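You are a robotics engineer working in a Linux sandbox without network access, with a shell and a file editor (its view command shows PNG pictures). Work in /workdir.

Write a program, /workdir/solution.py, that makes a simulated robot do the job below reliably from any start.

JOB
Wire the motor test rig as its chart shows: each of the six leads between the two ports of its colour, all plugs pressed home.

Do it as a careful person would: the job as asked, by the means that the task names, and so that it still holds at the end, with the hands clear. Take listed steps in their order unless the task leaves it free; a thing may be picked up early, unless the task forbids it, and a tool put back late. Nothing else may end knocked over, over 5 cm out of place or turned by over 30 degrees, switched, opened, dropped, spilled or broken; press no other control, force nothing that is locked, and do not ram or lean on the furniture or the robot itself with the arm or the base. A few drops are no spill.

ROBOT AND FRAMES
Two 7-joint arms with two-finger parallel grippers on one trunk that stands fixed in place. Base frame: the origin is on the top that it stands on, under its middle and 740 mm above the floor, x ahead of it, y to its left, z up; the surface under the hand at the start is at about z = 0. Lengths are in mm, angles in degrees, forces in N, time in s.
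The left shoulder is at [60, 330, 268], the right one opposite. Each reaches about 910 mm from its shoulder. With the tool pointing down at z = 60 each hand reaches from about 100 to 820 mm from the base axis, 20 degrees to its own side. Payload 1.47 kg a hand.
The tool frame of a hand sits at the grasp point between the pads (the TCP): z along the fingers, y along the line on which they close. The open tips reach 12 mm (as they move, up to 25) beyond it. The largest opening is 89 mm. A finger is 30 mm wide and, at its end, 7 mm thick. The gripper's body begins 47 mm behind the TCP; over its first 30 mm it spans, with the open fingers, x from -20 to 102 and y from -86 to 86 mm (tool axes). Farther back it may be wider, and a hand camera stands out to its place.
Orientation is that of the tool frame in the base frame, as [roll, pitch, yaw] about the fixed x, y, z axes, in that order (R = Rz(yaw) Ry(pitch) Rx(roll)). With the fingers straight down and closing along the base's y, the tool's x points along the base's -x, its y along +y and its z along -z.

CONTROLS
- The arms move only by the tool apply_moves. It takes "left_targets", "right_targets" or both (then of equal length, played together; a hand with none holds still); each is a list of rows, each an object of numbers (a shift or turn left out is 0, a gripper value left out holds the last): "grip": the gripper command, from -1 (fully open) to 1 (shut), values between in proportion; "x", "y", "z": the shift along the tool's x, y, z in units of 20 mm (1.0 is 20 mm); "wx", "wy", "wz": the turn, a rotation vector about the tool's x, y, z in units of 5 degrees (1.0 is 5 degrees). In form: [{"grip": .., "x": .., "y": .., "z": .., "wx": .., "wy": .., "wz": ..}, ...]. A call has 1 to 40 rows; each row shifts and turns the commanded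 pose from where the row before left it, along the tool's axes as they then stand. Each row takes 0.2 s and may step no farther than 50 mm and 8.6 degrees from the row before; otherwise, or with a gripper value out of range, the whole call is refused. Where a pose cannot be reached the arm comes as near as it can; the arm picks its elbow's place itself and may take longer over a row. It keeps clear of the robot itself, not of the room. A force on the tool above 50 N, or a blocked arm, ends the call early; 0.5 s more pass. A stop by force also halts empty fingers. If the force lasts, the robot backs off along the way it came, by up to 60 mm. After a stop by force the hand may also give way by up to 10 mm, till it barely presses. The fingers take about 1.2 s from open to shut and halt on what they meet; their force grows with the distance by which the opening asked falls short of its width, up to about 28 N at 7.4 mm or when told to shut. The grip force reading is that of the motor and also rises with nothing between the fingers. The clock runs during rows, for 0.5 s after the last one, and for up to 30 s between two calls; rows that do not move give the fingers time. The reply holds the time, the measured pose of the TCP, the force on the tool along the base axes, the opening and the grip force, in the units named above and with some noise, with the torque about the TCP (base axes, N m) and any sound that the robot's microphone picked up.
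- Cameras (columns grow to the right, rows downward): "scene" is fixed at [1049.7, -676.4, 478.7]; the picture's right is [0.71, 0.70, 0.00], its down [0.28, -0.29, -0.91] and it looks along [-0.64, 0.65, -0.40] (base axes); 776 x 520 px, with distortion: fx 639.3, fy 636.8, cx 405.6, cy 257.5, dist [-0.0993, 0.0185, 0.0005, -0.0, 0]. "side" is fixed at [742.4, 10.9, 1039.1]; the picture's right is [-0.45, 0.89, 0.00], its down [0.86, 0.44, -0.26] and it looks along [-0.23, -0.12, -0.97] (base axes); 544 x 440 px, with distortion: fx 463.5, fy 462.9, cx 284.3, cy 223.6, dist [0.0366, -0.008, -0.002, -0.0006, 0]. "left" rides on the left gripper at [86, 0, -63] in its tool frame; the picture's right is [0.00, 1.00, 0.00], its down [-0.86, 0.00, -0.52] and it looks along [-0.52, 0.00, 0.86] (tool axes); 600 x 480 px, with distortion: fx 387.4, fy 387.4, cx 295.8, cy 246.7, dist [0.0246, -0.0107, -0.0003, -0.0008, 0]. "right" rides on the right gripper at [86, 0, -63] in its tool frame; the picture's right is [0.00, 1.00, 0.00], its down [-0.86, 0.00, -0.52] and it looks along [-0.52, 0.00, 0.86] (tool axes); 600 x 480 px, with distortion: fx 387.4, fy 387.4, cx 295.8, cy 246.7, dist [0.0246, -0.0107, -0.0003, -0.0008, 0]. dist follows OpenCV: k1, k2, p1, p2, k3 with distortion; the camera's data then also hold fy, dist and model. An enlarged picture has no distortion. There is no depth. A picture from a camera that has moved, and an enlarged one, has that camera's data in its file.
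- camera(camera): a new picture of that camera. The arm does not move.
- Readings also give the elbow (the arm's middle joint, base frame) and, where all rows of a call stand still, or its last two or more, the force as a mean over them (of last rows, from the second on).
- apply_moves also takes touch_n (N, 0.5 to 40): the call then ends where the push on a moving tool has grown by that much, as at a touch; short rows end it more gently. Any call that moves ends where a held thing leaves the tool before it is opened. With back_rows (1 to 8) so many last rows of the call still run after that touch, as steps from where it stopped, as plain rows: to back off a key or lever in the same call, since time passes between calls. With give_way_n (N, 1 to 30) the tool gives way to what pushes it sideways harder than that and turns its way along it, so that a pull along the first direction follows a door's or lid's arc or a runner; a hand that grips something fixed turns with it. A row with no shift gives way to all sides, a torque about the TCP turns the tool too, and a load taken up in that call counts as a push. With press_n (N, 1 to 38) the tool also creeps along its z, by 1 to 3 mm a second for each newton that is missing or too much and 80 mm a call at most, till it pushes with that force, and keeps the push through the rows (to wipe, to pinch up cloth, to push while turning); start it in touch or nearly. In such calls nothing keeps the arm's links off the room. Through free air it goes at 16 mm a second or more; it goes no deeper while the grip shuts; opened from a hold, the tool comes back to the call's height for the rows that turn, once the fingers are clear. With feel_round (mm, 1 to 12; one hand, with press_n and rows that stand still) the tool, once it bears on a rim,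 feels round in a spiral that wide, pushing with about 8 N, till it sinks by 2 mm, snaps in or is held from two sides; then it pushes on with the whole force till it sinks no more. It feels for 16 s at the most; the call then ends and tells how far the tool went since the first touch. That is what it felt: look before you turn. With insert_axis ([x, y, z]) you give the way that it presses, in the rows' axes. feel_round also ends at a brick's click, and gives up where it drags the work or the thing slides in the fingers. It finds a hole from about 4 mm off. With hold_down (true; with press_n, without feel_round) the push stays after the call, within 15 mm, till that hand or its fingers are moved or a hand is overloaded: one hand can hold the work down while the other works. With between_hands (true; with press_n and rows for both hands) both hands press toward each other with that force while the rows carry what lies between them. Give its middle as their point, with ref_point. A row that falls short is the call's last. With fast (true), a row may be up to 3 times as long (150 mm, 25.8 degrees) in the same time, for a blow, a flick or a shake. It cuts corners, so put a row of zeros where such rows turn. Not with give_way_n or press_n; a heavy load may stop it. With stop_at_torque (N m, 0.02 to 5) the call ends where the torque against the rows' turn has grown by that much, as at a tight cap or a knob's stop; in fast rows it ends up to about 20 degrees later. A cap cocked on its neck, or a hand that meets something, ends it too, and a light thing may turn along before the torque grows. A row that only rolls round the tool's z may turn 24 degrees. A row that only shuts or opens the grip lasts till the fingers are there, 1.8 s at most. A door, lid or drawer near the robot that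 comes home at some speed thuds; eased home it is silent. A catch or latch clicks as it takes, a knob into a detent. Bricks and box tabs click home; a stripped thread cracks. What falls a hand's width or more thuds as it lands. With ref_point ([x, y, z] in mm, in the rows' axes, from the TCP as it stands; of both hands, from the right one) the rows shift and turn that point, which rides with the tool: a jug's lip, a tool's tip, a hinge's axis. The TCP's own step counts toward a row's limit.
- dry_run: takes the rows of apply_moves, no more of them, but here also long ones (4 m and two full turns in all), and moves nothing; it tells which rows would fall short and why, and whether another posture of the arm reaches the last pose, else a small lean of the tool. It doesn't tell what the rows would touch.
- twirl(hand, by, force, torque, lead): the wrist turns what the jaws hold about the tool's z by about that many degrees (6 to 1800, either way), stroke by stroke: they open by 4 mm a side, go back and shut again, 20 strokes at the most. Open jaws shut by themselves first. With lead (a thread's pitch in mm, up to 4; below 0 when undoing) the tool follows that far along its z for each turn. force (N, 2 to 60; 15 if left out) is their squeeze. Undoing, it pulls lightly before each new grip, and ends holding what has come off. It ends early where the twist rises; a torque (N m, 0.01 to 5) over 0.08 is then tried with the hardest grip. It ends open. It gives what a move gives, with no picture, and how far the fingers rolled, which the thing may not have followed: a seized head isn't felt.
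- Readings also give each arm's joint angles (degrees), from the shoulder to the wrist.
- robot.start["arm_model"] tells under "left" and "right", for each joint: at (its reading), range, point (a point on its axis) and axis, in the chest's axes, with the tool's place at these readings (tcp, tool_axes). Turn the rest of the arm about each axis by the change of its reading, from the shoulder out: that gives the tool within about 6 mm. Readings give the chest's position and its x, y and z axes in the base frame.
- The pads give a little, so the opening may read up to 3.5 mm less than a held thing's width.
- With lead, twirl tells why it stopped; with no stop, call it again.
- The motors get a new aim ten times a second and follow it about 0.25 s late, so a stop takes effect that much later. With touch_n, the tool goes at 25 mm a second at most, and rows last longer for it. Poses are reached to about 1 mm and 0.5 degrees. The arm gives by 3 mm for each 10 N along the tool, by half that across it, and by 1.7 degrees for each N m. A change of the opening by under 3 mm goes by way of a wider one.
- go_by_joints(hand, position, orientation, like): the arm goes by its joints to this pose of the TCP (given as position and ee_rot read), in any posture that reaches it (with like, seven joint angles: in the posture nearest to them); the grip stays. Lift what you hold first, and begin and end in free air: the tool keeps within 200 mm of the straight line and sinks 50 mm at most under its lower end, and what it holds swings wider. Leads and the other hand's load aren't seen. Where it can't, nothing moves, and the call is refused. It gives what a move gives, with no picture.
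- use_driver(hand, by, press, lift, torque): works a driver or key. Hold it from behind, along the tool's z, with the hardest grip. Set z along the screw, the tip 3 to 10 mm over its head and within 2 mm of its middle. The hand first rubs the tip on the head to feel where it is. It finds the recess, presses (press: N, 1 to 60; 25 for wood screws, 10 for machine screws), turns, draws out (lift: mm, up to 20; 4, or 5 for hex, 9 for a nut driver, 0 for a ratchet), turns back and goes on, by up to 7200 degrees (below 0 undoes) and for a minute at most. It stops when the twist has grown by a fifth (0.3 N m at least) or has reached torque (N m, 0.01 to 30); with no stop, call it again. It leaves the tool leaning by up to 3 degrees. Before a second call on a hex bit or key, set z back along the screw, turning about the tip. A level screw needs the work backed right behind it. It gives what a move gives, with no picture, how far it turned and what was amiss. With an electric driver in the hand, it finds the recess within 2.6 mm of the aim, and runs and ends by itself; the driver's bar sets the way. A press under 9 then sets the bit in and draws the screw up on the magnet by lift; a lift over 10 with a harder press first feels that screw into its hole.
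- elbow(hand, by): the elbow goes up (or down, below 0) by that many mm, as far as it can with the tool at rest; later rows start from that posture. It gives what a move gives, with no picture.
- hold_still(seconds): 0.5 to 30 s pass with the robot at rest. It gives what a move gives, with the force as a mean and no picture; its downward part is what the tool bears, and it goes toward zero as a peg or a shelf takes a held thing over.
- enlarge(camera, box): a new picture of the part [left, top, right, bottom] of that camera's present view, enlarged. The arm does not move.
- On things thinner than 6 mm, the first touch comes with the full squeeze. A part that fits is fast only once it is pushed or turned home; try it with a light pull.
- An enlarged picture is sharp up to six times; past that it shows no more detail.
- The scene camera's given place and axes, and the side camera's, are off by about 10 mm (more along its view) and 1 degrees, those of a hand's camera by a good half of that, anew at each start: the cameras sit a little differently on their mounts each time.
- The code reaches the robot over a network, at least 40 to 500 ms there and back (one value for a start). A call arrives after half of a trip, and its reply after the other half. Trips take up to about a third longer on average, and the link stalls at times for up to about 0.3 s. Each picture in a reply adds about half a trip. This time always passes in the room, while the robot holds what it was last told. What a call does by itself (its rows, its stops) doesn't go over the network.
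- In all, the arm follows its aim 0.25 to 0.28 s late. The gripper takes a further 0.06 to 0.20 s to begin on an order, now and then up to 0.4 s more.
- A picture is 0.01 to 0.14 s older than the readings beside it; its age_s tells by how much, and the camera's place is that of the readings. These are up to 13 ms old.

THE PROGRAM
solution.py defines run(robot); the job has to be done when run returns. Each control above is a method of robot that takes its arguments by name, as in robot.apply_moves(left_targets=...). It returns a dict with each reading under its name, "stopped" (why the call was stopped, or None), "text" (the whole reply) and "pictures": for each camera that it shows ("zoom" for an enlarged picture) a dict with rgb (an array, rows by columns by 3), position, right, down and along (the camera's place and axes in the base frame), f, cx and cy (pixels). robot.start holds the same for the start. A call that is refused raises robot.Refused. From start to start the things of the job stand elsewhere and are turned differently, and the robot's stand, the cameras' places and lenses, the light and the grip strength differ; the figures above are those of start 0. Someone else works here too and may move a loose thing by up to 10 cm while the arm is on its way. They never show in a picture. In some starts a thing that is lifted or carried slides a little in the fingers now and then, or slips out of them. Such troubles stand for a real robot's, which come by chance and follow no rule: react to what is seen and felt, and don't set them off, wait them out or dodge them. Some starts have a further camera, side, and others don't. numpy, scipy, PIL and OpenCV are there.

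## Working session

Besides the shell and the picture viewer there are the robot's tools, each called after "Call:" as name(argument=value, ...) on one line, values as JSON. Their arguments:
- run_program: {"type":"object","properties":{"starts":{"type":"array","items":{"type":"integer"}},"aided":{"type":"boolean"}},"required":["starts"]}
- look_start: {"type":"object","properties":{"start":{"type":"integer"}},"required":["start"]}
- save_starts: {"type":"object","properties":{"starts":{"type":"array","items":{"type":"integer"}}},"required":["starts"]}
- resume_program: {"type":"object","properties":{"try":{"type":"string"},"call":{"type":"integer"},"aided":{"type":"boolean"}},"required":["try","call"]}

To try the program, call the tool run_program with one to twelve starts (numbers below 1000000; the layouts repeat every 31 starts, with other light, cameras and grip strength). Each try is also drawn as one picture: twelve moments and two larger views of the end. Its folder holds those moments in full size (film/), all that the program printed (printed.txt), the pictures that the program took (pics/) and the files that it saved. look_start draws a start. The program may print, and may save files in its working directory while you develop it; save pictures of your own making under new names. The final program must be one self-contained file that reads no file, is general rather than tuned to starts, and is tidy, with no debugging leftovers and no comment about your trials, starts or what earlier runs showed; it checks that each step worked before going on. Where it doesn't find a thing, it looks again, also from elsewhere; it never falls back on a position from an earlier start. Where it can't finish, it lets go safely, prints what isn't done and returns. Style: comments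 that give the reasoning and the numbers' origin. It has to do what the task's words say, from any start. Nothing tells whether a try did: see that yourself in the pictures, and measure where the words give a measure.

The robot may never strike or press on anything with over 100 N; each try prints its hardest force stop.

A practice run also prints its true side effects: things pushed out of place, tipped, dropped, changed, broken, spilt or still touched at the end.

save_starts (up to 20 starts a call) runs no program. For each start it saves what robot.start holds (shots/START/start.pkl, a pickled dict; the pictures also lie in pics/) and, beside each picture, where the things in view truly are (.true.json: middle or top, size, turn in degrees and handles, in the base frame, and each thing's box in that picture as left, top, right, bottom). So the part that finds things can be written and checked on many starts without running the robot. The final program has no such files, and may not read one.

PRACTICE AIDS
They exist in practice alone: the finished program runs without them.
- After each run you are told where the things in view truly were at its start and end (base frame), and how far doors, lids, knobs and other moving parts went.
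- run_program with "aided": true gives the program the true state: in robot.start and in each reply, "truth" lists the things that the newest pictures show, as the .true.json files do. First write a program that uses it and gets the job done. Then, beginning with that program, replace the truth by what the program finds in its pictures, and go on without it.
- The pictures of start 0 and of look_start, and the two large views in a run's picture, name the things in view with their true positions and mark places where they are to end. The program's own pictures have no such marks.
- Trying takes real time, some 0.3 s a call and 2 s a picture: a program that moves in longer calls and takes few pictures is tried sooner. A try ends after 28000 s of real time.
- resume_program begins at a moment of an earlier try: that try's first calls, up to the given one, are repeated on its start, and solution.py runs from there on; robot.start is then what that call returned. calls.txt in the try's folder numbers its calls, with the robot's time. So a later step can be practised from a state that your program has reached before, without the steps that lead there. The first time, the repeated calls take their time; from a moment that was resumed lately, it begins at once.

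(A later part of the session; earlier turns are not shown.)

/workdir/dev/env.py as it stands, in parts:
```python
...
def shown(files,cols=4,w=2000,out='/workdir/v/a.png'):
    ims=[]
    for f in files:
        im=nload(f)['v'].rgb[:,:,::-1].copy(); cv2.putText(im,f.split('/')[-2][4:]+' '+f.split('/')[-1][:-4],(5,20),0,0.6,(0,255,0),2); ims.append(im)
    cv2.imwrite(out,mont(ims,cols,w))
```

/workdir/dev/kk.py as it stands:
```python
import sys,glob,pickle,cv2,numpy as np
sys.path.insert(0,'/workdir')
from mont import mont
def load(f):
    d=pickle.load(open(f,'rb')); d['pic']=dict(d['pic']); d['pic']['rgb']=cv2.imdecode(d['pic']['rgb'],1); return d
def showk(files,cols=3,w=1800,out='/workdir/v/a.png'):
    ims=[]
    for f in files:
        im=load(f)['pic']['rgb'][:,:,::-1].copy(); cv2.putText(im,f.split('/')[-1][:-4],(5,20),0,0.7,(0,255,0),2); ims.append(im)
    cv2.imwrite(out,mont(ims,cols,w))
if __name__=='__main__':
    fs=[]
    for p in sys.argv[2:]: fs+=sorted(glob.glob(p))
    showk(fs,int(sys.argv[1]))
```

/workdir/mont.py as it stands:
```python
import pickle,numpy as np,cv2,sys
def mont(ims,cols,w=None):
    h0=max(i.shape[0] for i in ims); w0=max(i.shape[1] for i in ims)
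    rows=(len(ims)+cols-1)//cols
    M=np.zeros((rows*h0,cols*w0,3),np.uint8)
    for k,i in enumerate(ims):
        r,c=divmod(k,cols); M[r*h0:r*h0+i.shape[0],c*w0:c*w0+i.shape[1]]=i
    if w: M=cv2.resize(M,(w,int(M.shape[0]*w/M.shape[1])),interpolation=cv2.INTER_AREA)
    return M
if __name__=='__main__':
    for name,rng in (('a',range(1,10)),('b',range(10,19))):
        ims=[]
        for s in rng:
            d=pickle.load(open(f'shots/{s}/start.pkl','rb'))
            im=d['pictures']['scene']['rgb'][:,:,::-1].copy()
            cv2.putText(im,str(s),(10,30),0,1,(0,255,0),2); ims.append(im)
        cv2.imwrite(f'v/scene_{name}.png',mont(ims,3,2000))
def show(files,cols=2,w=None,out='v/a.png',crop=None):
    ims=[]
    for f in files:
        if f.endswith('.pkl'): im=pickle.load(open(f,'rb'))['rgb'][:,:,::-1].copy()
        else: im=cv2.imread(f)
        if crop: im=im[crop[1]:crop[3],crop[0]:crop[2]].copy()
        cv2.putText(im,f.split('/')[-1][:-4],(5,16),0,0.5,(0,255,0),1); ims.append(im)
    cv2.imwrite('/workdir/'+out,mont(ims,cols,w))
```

```bash
cd /workdir && for s in 58 60; do echo "=========== $s"; grep -n "white" runs/020_start$s/printed.txt | head -3; awk '/pick white/{f=1} f' runs/020_start$s/printed.txt | grep -v '^\.\.\.' | grep -vE "seen_home|red|black" | cut -c1-190 | head -90; done
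```

```text
=========== 58
117:>> 362 545.5 pick white elb 552 474
118:   365 spot right white [ 478.8 -303.8    6. ] 140 [6] -> [rightP([ 544.1 -262.1    5.4] pin[ 0.99 -0.15 -0.03] w82 s0.80)] 
119:   368 look_down_on white rightP([ 544.1 -262.1    5.4] pin[ 0.99 -0.15 -0.03] w82 s0.80) -> P([ 544.7 -261.     3.4] pin[ 0.98 -0.17 -0.04] w80 s0.72) 
>> 362 545.5 pick white elb 552 474
   365 spot right white [ 478.8 -303.8    6. ] 140 [6] -> [rightP([ 544.1 -262.1    5.4] pin[ 0.99 -0.15 -0.03] w82 s0.80)] 
   368 look_down_on white rightP([ 544.1 -262.1    5.4] pin[ 0.99 -0.15 -0.03] w82 s0.80) -> P([ 544.7 -261.     3.4] pin[ 0.98 -0.17 -0.04] w80 s0.72) 
   # 371 564.4 apply_moves None stopped in row 10 (right hand): the force on the tool changed by as much as
   372 straddle right 0 -> None (array([ 536. , -261.7,    1.1]), 20.8)
   373 close_on right  -> True 14.1
>> 375 570.9 hand_over white right elb 559 558
   383 present white right  -40 -> P([ 435.2 -278.2  147.8] pin[ 0.11 -0.   -0.99] w-19 s0.71) 
   387 close_on left  -> True 13.9
>> 387 602.0 drop_end right elb 456 517
>> 390 605.8 hand_over white left elb 468 523
   398 present white left  0 -> P([ 460.3 -214.3   87. ] pin[ 0.14  0.25 -0.96] w171 s0.69) 
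   402 close_on right  -> True 14.1
   FORCED GIVE UP
>> 402 633.6 put_down white elb 491 560
   418 inspect -> [] 
   # 430 691.7 apply_moves None stopped in row 11 (right hand): the force on the tool changed by as much as
   431 straddle right 0 -> None (array([ 515.3, -321.5,    1.3]), 19.0)
   432 close_on right  -> True 12.0
   446 close_on left  -> True 13.1
>> 446 720.2 drop_end right elb 464 553
   461 close_on right  -> True 13.4
   # 471 760.0 apply_moves snap 
   # 484 775.2 apply_moves snap 
>> 490 782.0 pick white elb 501 538
   493 spot right white [ 478.8 -303.8    6. ] 140 [6] -> [rightP([ 425.4 -283.3   -1.2] pin[ 0.94 -0.33 -0.05] w71 s0.88)] 
   496 look_down_on white rightP([ 425.4 -283.3   -1.2] pin[ 0.94 -0.33 -0.05] w71 s0.88) -> P([ 432.3 -284.3   13. ] pin[ 0.94 -0.33  0.01] w71 s0.62) 
   501 straddle right 8.145975668252213 -> None (array([ 423.5, -281.8,    2. ]), 20.9)
   502 close_on right  -> True 13.7
>> 504 808.7 hand_over white right elb 561 534
white lead: the hanging plug was not seen
>> 517 855.2 hand_over white right elb 555 508
white lead: the hanging plug was not seen
>> 530 901.6 hand_over white right elb 547 525
white lead: the hanging plug was not seen
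>> 543 949.1 hand_over white right elb 494 484
white lead: the hanging plug was not seen
>> 556 998.8 hand_over white right elb 512 506
white lead: the hanging plug was not seen
>> 568 1045.9 hand_over white right elb 482 525
white lead: the hanging plug was not seen
>> 580 1088.5 put_down white elb 490 487
   597 inspect -> [] 
   603 close_on left  -> True 12.3
>> 612 1151.3 pick white elb 544 551
   618 spot right white [ 478.8 -303.8    6. ] 140 [6] -> [rightP([ 458.6 -275.8    3.6] pin[-0.27 -0.96 -0.02] w-15 s0.61)] 
   623 spot left white [477.1 296.2   6. ] 140 [6] -> [] 
   628 spot right white [ 288.8 -304.3    6. ] 120 [6] -> [] 
   633 spot left white [287.1 295.7   6. ] 120 [6] -> [] 
   639 spot right white [ 458.3 -141.9    6. ] 140 [6, 16, 42, 60] -> [] 
   645 spot left white [457.5 138.1   6. ] 140 [6, 16, 42, 60] -> [] 
   651 spot right white [457.9   3.1   6. ] 140 [6, 16, 42, 60] -> [] 
   657 spot right white [ 459.3 -471.9    6. ] 140 [6, 16, 42, 60] -> [] 
   663 spot left white [456.5 478.1   6. ] 140 [6, 16, 42, 60] -> [] 
white lead: the plug is not where it seemed to be
>> 668 1218.8 pick white elb 527 566
   672 spot right white [ 478.8 -303.8    6. ] 140 [6] -> [rightP([ 461.  -276.4    4.4] pin[-0.17 -0.98  0.07] w-11 s0.62)] 
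   677 spot left white [477.1 296.2   6. ] 140 [6] -> [] 
   682 spot right white [ 288.8 -304.3    6. ] 120 [6] -> [] 
   687 spot left white [287.1 295.7   6. ] 120 [6] -> [] 
   693 spot right white [ 458.3 -141.9    6. ] 140 [6, 16, 42, 60] -> [] 
   699 spot left white [457.5 138.1   6. ] 140 [6, 16, 42, 60] -> [] 
   705 spot right white [457.9   3.1   6. ] 140 [6, 16, 42, 60] -> [] 
   711 spot right white [ 459.3 -471.9    6. ] 140 [6, 16, 42, 60] -> [] 
   717 spot left white [456.5 478.1   6. ] 140 [6, 16, 42, 60] -> [] 
white lead: the plug is not where it seemed to be
>> 722 1283.2 pick white elb 534 538
   728 spot right white [ 478.8 -303.8    6. ] 140 [6] -> [] 
   733 spot left white [477.1 296.2   6. ] 140 [6] -> [] 
   738 spot right white [ 288.8 -304.3    6. ] 120 [6] -> [] 
   743 spot left white [287.1 295.7   6. ] 120 [6] -> [] 
   749 spot right white [ 458.3 -141.9    6. ] 140 [6, 16, 42, 60] -> [] 
   755 spot left white [457.5 138.1   6. ] 140 [6, 16, 42, 60] -> [] 
   761 spot right white [457.9   3.1   6. ] 140 [6, 16, 42, 60] -> [] 
   767 spot right white [ 459.3 -471.9    6. ] 140 [6, 16, 42, 60] -> [] 
   773 spot left white [456.5 478.1   6. ] 140 [6, 16, 42, 60] -> [] 
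white lead: the lead was not found
>> 774 1336.4 pick white elb 471 552
   780 spot right white [ 478.8 -303.8    6. ] 140 [6] -> [rightP([ 457.5 -275.2    2.4] pin[-0.3  -0.95 -0.07] w-16 s0.63)] 
   785 spot left white [477.1 296.2   6. ] 140 [6] -> [] 
   790 spot right white [ 288.8 -304.3    6. ] 120 [6] -> [] 
   795 spot left white [287.1 295.7   6. ] 120 [6] -> [] 
   801 spot right white [ 458.3 -141.9    6. ] 140 [6, 16, 42, 60] -> [] 
   807 spot left white [457.5 138.1   6. ] 140 [6, 16, 42, 60] -> [] 
   813 spot right white [457.9   3.1   6. ] 140 [6, 16, 42, 60] -> [] 
   819 spot right white [ 459.3 -471.9    6. ] 140 [6, 16, 42, 60] -> [] 
   825 spot left white [456.5 478.1   6. ] 140 [6, 16, 42, 60] -> [] 
white lead: the plug is not where it seemed to be
>> 830 1400.5 pick white elb 530 563
   835 spot right white [ 478.8 -303.8    6. ] 140 [6] -> [rightP([ 461.5 -276.6    7.4] pin[-0.17 -0.98  0.07] w-11 s0.62), rightP([ 461.4 -276.6    6.7] pin[-0.16 -0.98  0.08] w-11 s0.61)]
=========== 60
116:>> 352 522.6 pick white elb 542 481
117:   355 spot right white [ 478.3 -353.5    6. ] 140 [6] -> [rightP([ 548.  -348.3    3. ] pin[ 0.99  0.14 -0.02] w98 s0.76)] 
118:   358 look_down_on white rightP([ 548.  -348.3    3. ] pin[ 0.99  0.14 -0.02] w98 s0.76) -> P([ 549.6 -347.4    3.5] pin[ 0.99  0.13 -0.03] w97 s0.79) 
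>> 352 522.6 pick white elb 542 481
   355 spot right white [ 478.3 -353.5    6. ] 140 [6] -> [rightP([ 548.  -348.3    3. ] pin[ 0.99  0.14 -0.02] w98 s0.76)] 
   358 look_down_on white rightP([ 548.  -348.3    3. ] pin[ 0.99  0.14 -0.02] w98 s0.76) -> P([ 549.6 -347.4    3.5] pin[ 0.99  0.13 -0.03] w97 s0.79) 
   # 363 542.3 apply_moves None stopped in row 10 (right hand): the force on the tool changed by as much as
   364 straddle right 0 -> None (array([ 541.4, -348.6,    1.1]), 20.2)
   365 close_on right  -> True 14.0
>> 367 548.9 hand_over white right elb 561 560
   375 present white right  -40 -> P([ 429.2 -324.9  148.4] pin[ 0.03 -0.02 -1.  ] w-22 s0.68) 
   380 close_on left  -> True 14.1
>> 380 578.9 drop_end right elb 404 508
>> 383 582.1 hand_over white left elb 412 520
   391 present white left  0 -> P([ 461.2 -258.8   87.9] pin[-0.01  0.27 -0.96] w1 s0.71) 
   395 close_on right  -> True 14.0
   FORCED GIVE UP
>> 395 610.3 put_down white elb 451 541
   # 396 611.5 apply_moves thud 
   411 inspect -> [] 
   # 420 664.2 apply_moves None stopped in row 11 (right hand): the force on the tool changed by as much as
   421 straddle right 0 -> None (array([ 525.8, -374. ,    1.1]), 19.3)
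   422 close_on right  -> True 12.2
   436 close_on left  -> True 12.9
>> 436 692.9 drop_end right elb 405 552
   451 close_on right  -> True 12.4
   # 461 730.0 apply_moves snap 
   # 476 746.7 apply_moves snap 
>> 482 753.1 pick white elb 482 544
   488 spot right white [ 478.3 -353.5    6. ] 140 [6] -> [rightP([ 431.7 -334.    -2.6] pin[ 0.96 -0.29 -0.04] w73 s0.75), rightP([ 431.3 -334.    -3.7] pin[ 0.95 -0.29 -0.05] w73 s0.75), r
white lead: the plug is not where it seemed to be
>> 493 772.0 pick white elb 557 541
   498 spot right white [ 478.3 -353.5    6. ] 140 [6] -> [rightP([ 437.7 -332.6   13. ] pin[ 0.93 -0.28 -0.22] w69 s0.59)] 
   503 spot left white [479.1 246.5   6. ] 140 [6] -> [] 
   508 spot right white [ 288.3 -353.3    6. ] 120 [6] -> [] 
   513 spot left white [289.1 246.7   6. ] 120 [6] -> [] 
   518 spot right white [ 458.5 -191.5    6. ] 140 [6, 16, 42, 60] -> [rightP([ 432.1 -336.2    0.3] pin[ 0.96 -0.29  0.04] w74 s0.78)] 
white lead: the plug is not where it seemed to be
>> 523 804.6 pick white elb 560 542
   526 spot right white [ 478.3 -353.5    6. ] 140 [6] -> [rightP([ 437.  -334.9   10.2] pin[ 0.93 -0.26 -0.27] w77 s0.70)] 
   529 look_down_on white rightP([ 437.  -334.9   10.2] pin[ 0.93 -0.26 -0.27] w77 s0.70) -> P([ 434.3 -334.1    1.7] pin[ 0.94 -0.27 -0.2 ] w74 s0.68) 
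   # 532 820.4 apply_moves None stopped in row 9 (right hand): the force on the tool changed by as much as 
   533 straddle right 0 -> None (array([ 432.1, -333.6,    3.2]), 20.8)
   534 close_on right  -> True 14.1
>> 536 827.0 hand_over white right elb 556 539
   544 present white right  -55 -> P([ 411.9 -360.6  188.1] pin[-0.05  0.7  -0.71] w15 s0.75) 
   554 present white right  -86.4394426497993 -> P([ 386.6 -339.   187.8] pin[ 0.31  0.6  -0.74] w-16 s0.81) 
   GO FAIL left [ 391. -298.  218.] off [ 7.3 15.8  4.9] [-0.9 11.4 -2.2] [43.9, 48.3, 33.5, 54.7, -24.8, 75.6, 144.3]
white lead: a pose was out of reach
>> 558 891.2 hand_over white right elb 558 451
white lead: the hanging plug was not seen
>> 571 937.6 hand_over white right elb 555 511
white lead: the hanging plug was not seen
>> 584 985.3 hand_over white right elb 554 526
white lead: the hanging plug was not seen
>> 597 1035.7 put_down white elb 510 494
   615 inspect -> [] 
   621 close_on left  -> True 12.6
>> 630 1089.1 pick white elb 516 549
   636 spot right white [ 478.3 -353.5    6. ] 140 [6] -> [rightP([ 461.7 -322.3    2.5] pin[-0.32 -0.95 -0.03] w-18 s0.64), rightP([ 461.5 -322.3    1.7] pin[-0.31 -0.95  0.  ] w-18 s0.63)]
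   641 spot left white [479.1 246.5   6. ] 140 [6] -> [] 
   646 spot right white [ 288.3 -353.3    6. ] 120 [6] -> [] 
   651 spot left white [289.1 246.7   6. ] 120 [6] -> [] 
   657 spot right white [ 458.5 -191.5    6. ] 140 [6, 16, 42, 60] -> [] 
   663 spot left white [458.9  88.5   6. ] 140 [6, 16, 42, 60] -> [] 
   669 spot right white [458.7 -46.5   6. ] 140 [6, 16, 42, 60] -> [] 
   675 spot right white [ 458.1 -521.5    6. ] 140 [6, 16, 42, 60] -> [] 
   678 spot left white [459.3 428.5   6. ] 140 [6, 16, 42, 60] -> [] 
white lead: the plug is not where it seemed to be
>> 683 1153.9 pick white elb 506 565
   687 spot right white [ 478.3 -353.5    6. ] 140 [6] -> [rightP([ 462.9 -323.2    3. ] pin[-0.25 -0.97  0.07] w-15 s0.61)] 
   692 spot left white [479.1 246.5   6. ] 140 [6] -> [] 
   697 spot right white [ 288.3 -353.3    6. ] 120 [6] -> [] 
   702 spot left white [289.1 246.7   6. ] 120 [6] -> [] 
   708 spot right white [ 458.5 -191.5    6. ] 140 [6, 16, 42, 60] -> [] 
   714 spot left white [458.9  88.5   6. ] 140 [6, 16, 42, 60] -> [] 
   720 spot right white [458.7 -46.5   6. ] 140 [6, 16, 42, 60] -> [] 
   726 spot right white [ 458.1 -521.5    6. ] 140 [6, 16, 42, 60] -> [] 
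   732 spot left white [459.3 428.5   6. ] 140 [6, 16, 42, 60] -> [] 
white lead: the plug is not where it seemed to be
>> 737 1218.1 pick white elb 505 542
   743 spot right white [ 478.3 -353.5    6. ] 140 [6] -> [rightP([ 527.6 -238.5    7.3] pin[ 0.01 -0.98  0.17] w0 s0.62)] 
   748 spot left white [479.1 246.5   6. ] 140 [6] -> [] 
   753 spot right white [ 288.3 -353.3    6. ] 120 [6] -> [] 
   758 spot left white [289.1 246.7   6. ] 120 [6] -> [leftP([334.3 155.    1.1] pin[0.97 0.07 0.23] w89 s0.67), leftP([329.1 153.1  -3.1] pin[0.98 0.19 0.  ] w101 s0.79), leftP([329.5 153. 
   764 spot right white [ 458.5 -191.5    6. ] 140 [6, 16, 42, 60] -> [] 
   770 spot left white [458.9  88.5   6. ] 140 [6, 16, 42, 60] -> [] 
   776 spot right white [458.7 -46.5   6. ] 140 [6, 16, 42, 60] -> [rightP([ 526.9 -185.8   -2.1] pin[-0.01 -1.   -0.07] w-0 s0.58)] 
   782 spot right white [ 458.1 -521.5    6. ] 140 [6, 16, 42, 60] -> [] 
   788 spot left white [459.3 428.5   6. ] 140 [6, 16, 42, 60] -> [] 
   791 look_down_on white rightP([ 527.6 -238.5    7.3] pin[ 0.01 -0.98  0.17] w0 s0.62) -> P([ 527.8 -238.8    8.1] pin[ 0.   -0.99  0.12] w-0 s0.60) 
   792 cable_grip white right P([ 527.8 -238.8    8.1] pin[ 0.   -0.99  0.12] w-0 s0.60) -> None 
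   792 tug white right P([ 527.8 -238.8    8.1] pin[ 0.   -0.99  0.12] w-0 s0.60) -> False 
```

```bash
cd /workdir && ls runs/020_start58/ | grep -E "k0(49|50|51|52|53)" | tr '\n' ' '; cat > /tmp/a.py <<'E'
exec(open('/workdir/dev/env.py').read())
d='/workdir/runs/020_start58/'
fs=sorted(glob.glob(d+'k0[45]*.pkl'))
sel=[f for f in fs if 491<=int(f.split('/')[-1][1:5])<=530]
print([f.split('/')[-1] for f in sel])
shown(sel[:12],4,1800)
E
python3 /tmp/a.py
```

```text
k0492_spot_right.pkl k0493_spot_right.pkl k0496_look_down_on_right.pkl k0507_present_left.pkl k0510_present_left.pkl k0512_present_left.pkl k0514_present_left.pkl k0520_present_left.pkl k0523_present_left.pkl k0525_present_left.pkl k0527_present_left.pkl k0533_present_left.pkl k0536_present_left.pkl k0538_present_left.pkl ['k0492_spot_right.pkl', 'k0493_spot_right.pkl', 'k0496_look_down_on_right.pkl', 'k0507_present_left.pkl', 'k0510_present_left.pkl', 'k0512_present_left.pkl', 'k0514_present_left.pkl', 'k0520_present_left.pkl', 'k0523_present_left.pkl', 'k0525_present_left.pkl', 'k0527_present_left.pkl']
```

View /workdir/v/a.png

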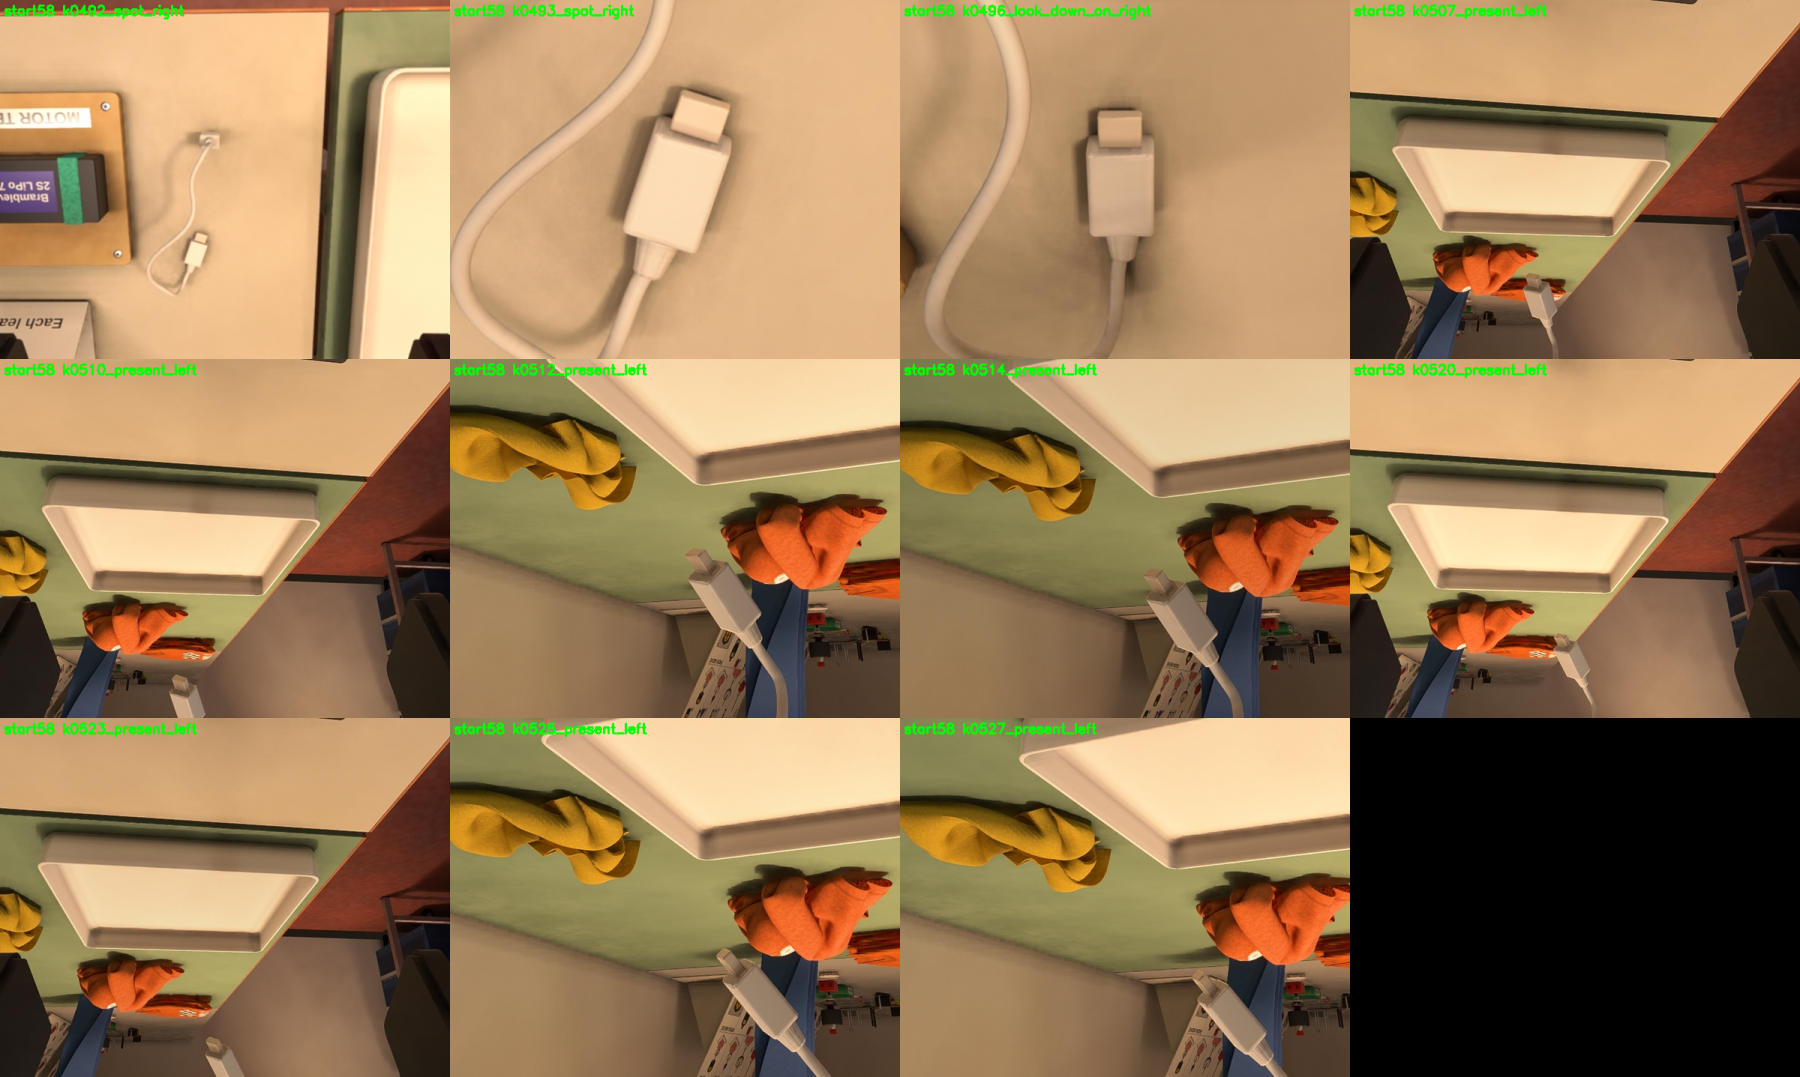

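```bash
cd /workdir && cat > /tmp/a.py <<'E'
exec(open('/workdir/dev/env.py').read())
sel=[]
for s,rng in ((58,(613,668)),(60,(631,683)),(61,(480,700))):
    d=f'/workdir/runs/020_start{s}/'
    fs=[f for f in sorted(glob.glob(d+'k0*.pkl')) if rng[0]<=int(f.split('/')[-1][1:5])<=rng[1]]
    sel+=[f for f in fs if 'spot' in f][:2]+[f for f in fs if 'look_down' in f][:2]
shown(sel[:12],4,1600)
E
python3 /tmp/a.py; awk '/FORCED/{n++} n>=2' runs/020_start61/printed.txt | grep -v '^\.\.\.' | grep -vE "seen_home|red|black|-> \[\] $" | cut -c1-190 | sed -n 10,40p
```

```text
   # 527 857.0 apply_moves snap 
   # 542 873.5 apply_moves None stopped in row 10 (right hand): it sank and bears again, or is held from tw
   # 543 875.5 apply_moves snap 
>> 549 882.2 pick white elb 492 552
   552 spot right white [ 476.5 -352.4    6. ] 140 [6] -> [rightP([ 435.7 -334.6    2.2] pin[ 0.97 -0.17 -0.18] w80 s0.89)] 
   555 look_down_on white rightP([ 435.7 -334.6    2.2] pin[ 0.97 -0.17 -0.18] w80 s0.89) -> P([ 435.8 -334.7    2.7] pin[ 0.96 -0.17 -0.2 ] w80 s0.73) 
   # 560 902.0 apply_moves None stopped in row 8 (right hand): the force on the tool changed by as much as 
   # 565 907.7 apply_moves None stopped in row 4 (right hand): the force on the tool changed by as much as 
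   566 straddle right 0 -> None (array([ 430.7, -319.8,    3.2]), 20.8)
   567 close_on right  -> False 3.0
white lead: the fingers did not close on the plug
>> 570 920.1 pick white elb 560 561
   576 spot right white [ 476.5 -352.4    6. ] 140 [6] -> [rightP([ 524.3 -343.     6. ] pin[-0.31 -0.95  0.01] w-17 s0.59), rightP([ 406.1 -362.5    4.4] pin[ 0.38 -0.93 -0.01] w22 s0.81)] 
white lead: the plug is not where it seemed to be
>> 581 939.5 pick white elb 560 556
   587 spot right white [ 476.5 -352.4    6. ] 140 [6] -> [rightP([ 404.5 -362.     0. ] pin[ 0.33 -0.93 -0.15] w22 s0.62)] 
white lead: the plug is not where it seemed to be
>> 637 1001.4 pick white elb 561 555
   642 spot right white [ 476.5 -352.4    6. ] 140 [6] -> [rightP([ 403.1 -362.2   -1.5] pin[ 0.32 -0.94 -0.14] w22 s0.73)] 
white lead: the plug is not where it seemed to be
>> 647 1021.3 pick white elb 560 555
   653 spot right white [ 476.5 -352.4    6. ] 140 [6] -> [rightP([ 522.7 -343.     4.1] pin[-0.36 -0.93  0.12] w-21 s0.60), rightP([ 406.2 -362.8    4.9] pin[ 0.37 -0.93 -0.01] w22 s0.81)] 
white lead: the plug is not where it seemed to be
>> 703 1088.0 pick white elb 559 560
   709 spot right white [ 476.5 -352.4    6. ] 140 [6] -> [rightP([ 404.4 -362.3    1. ] pin[ 0.31 -0.93 -0.18] w22 s0.63)] 
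white lead: the plug is not where it seemed to be
>> 759 1155.7 put_down white elb 562 554
   778 close_on left  -> True 12.6
>> 787 1187.1 pick white elb 541 559
   793 spot right white [ 476.5 -352.4    6. ] 140 [6] -> [rightP([ 403.1 -362.2   -2. ] pin[ 0.33 -0.94 -0.13] w22 s0.74)] 
white lead: the plug is not where it seemed to be
```

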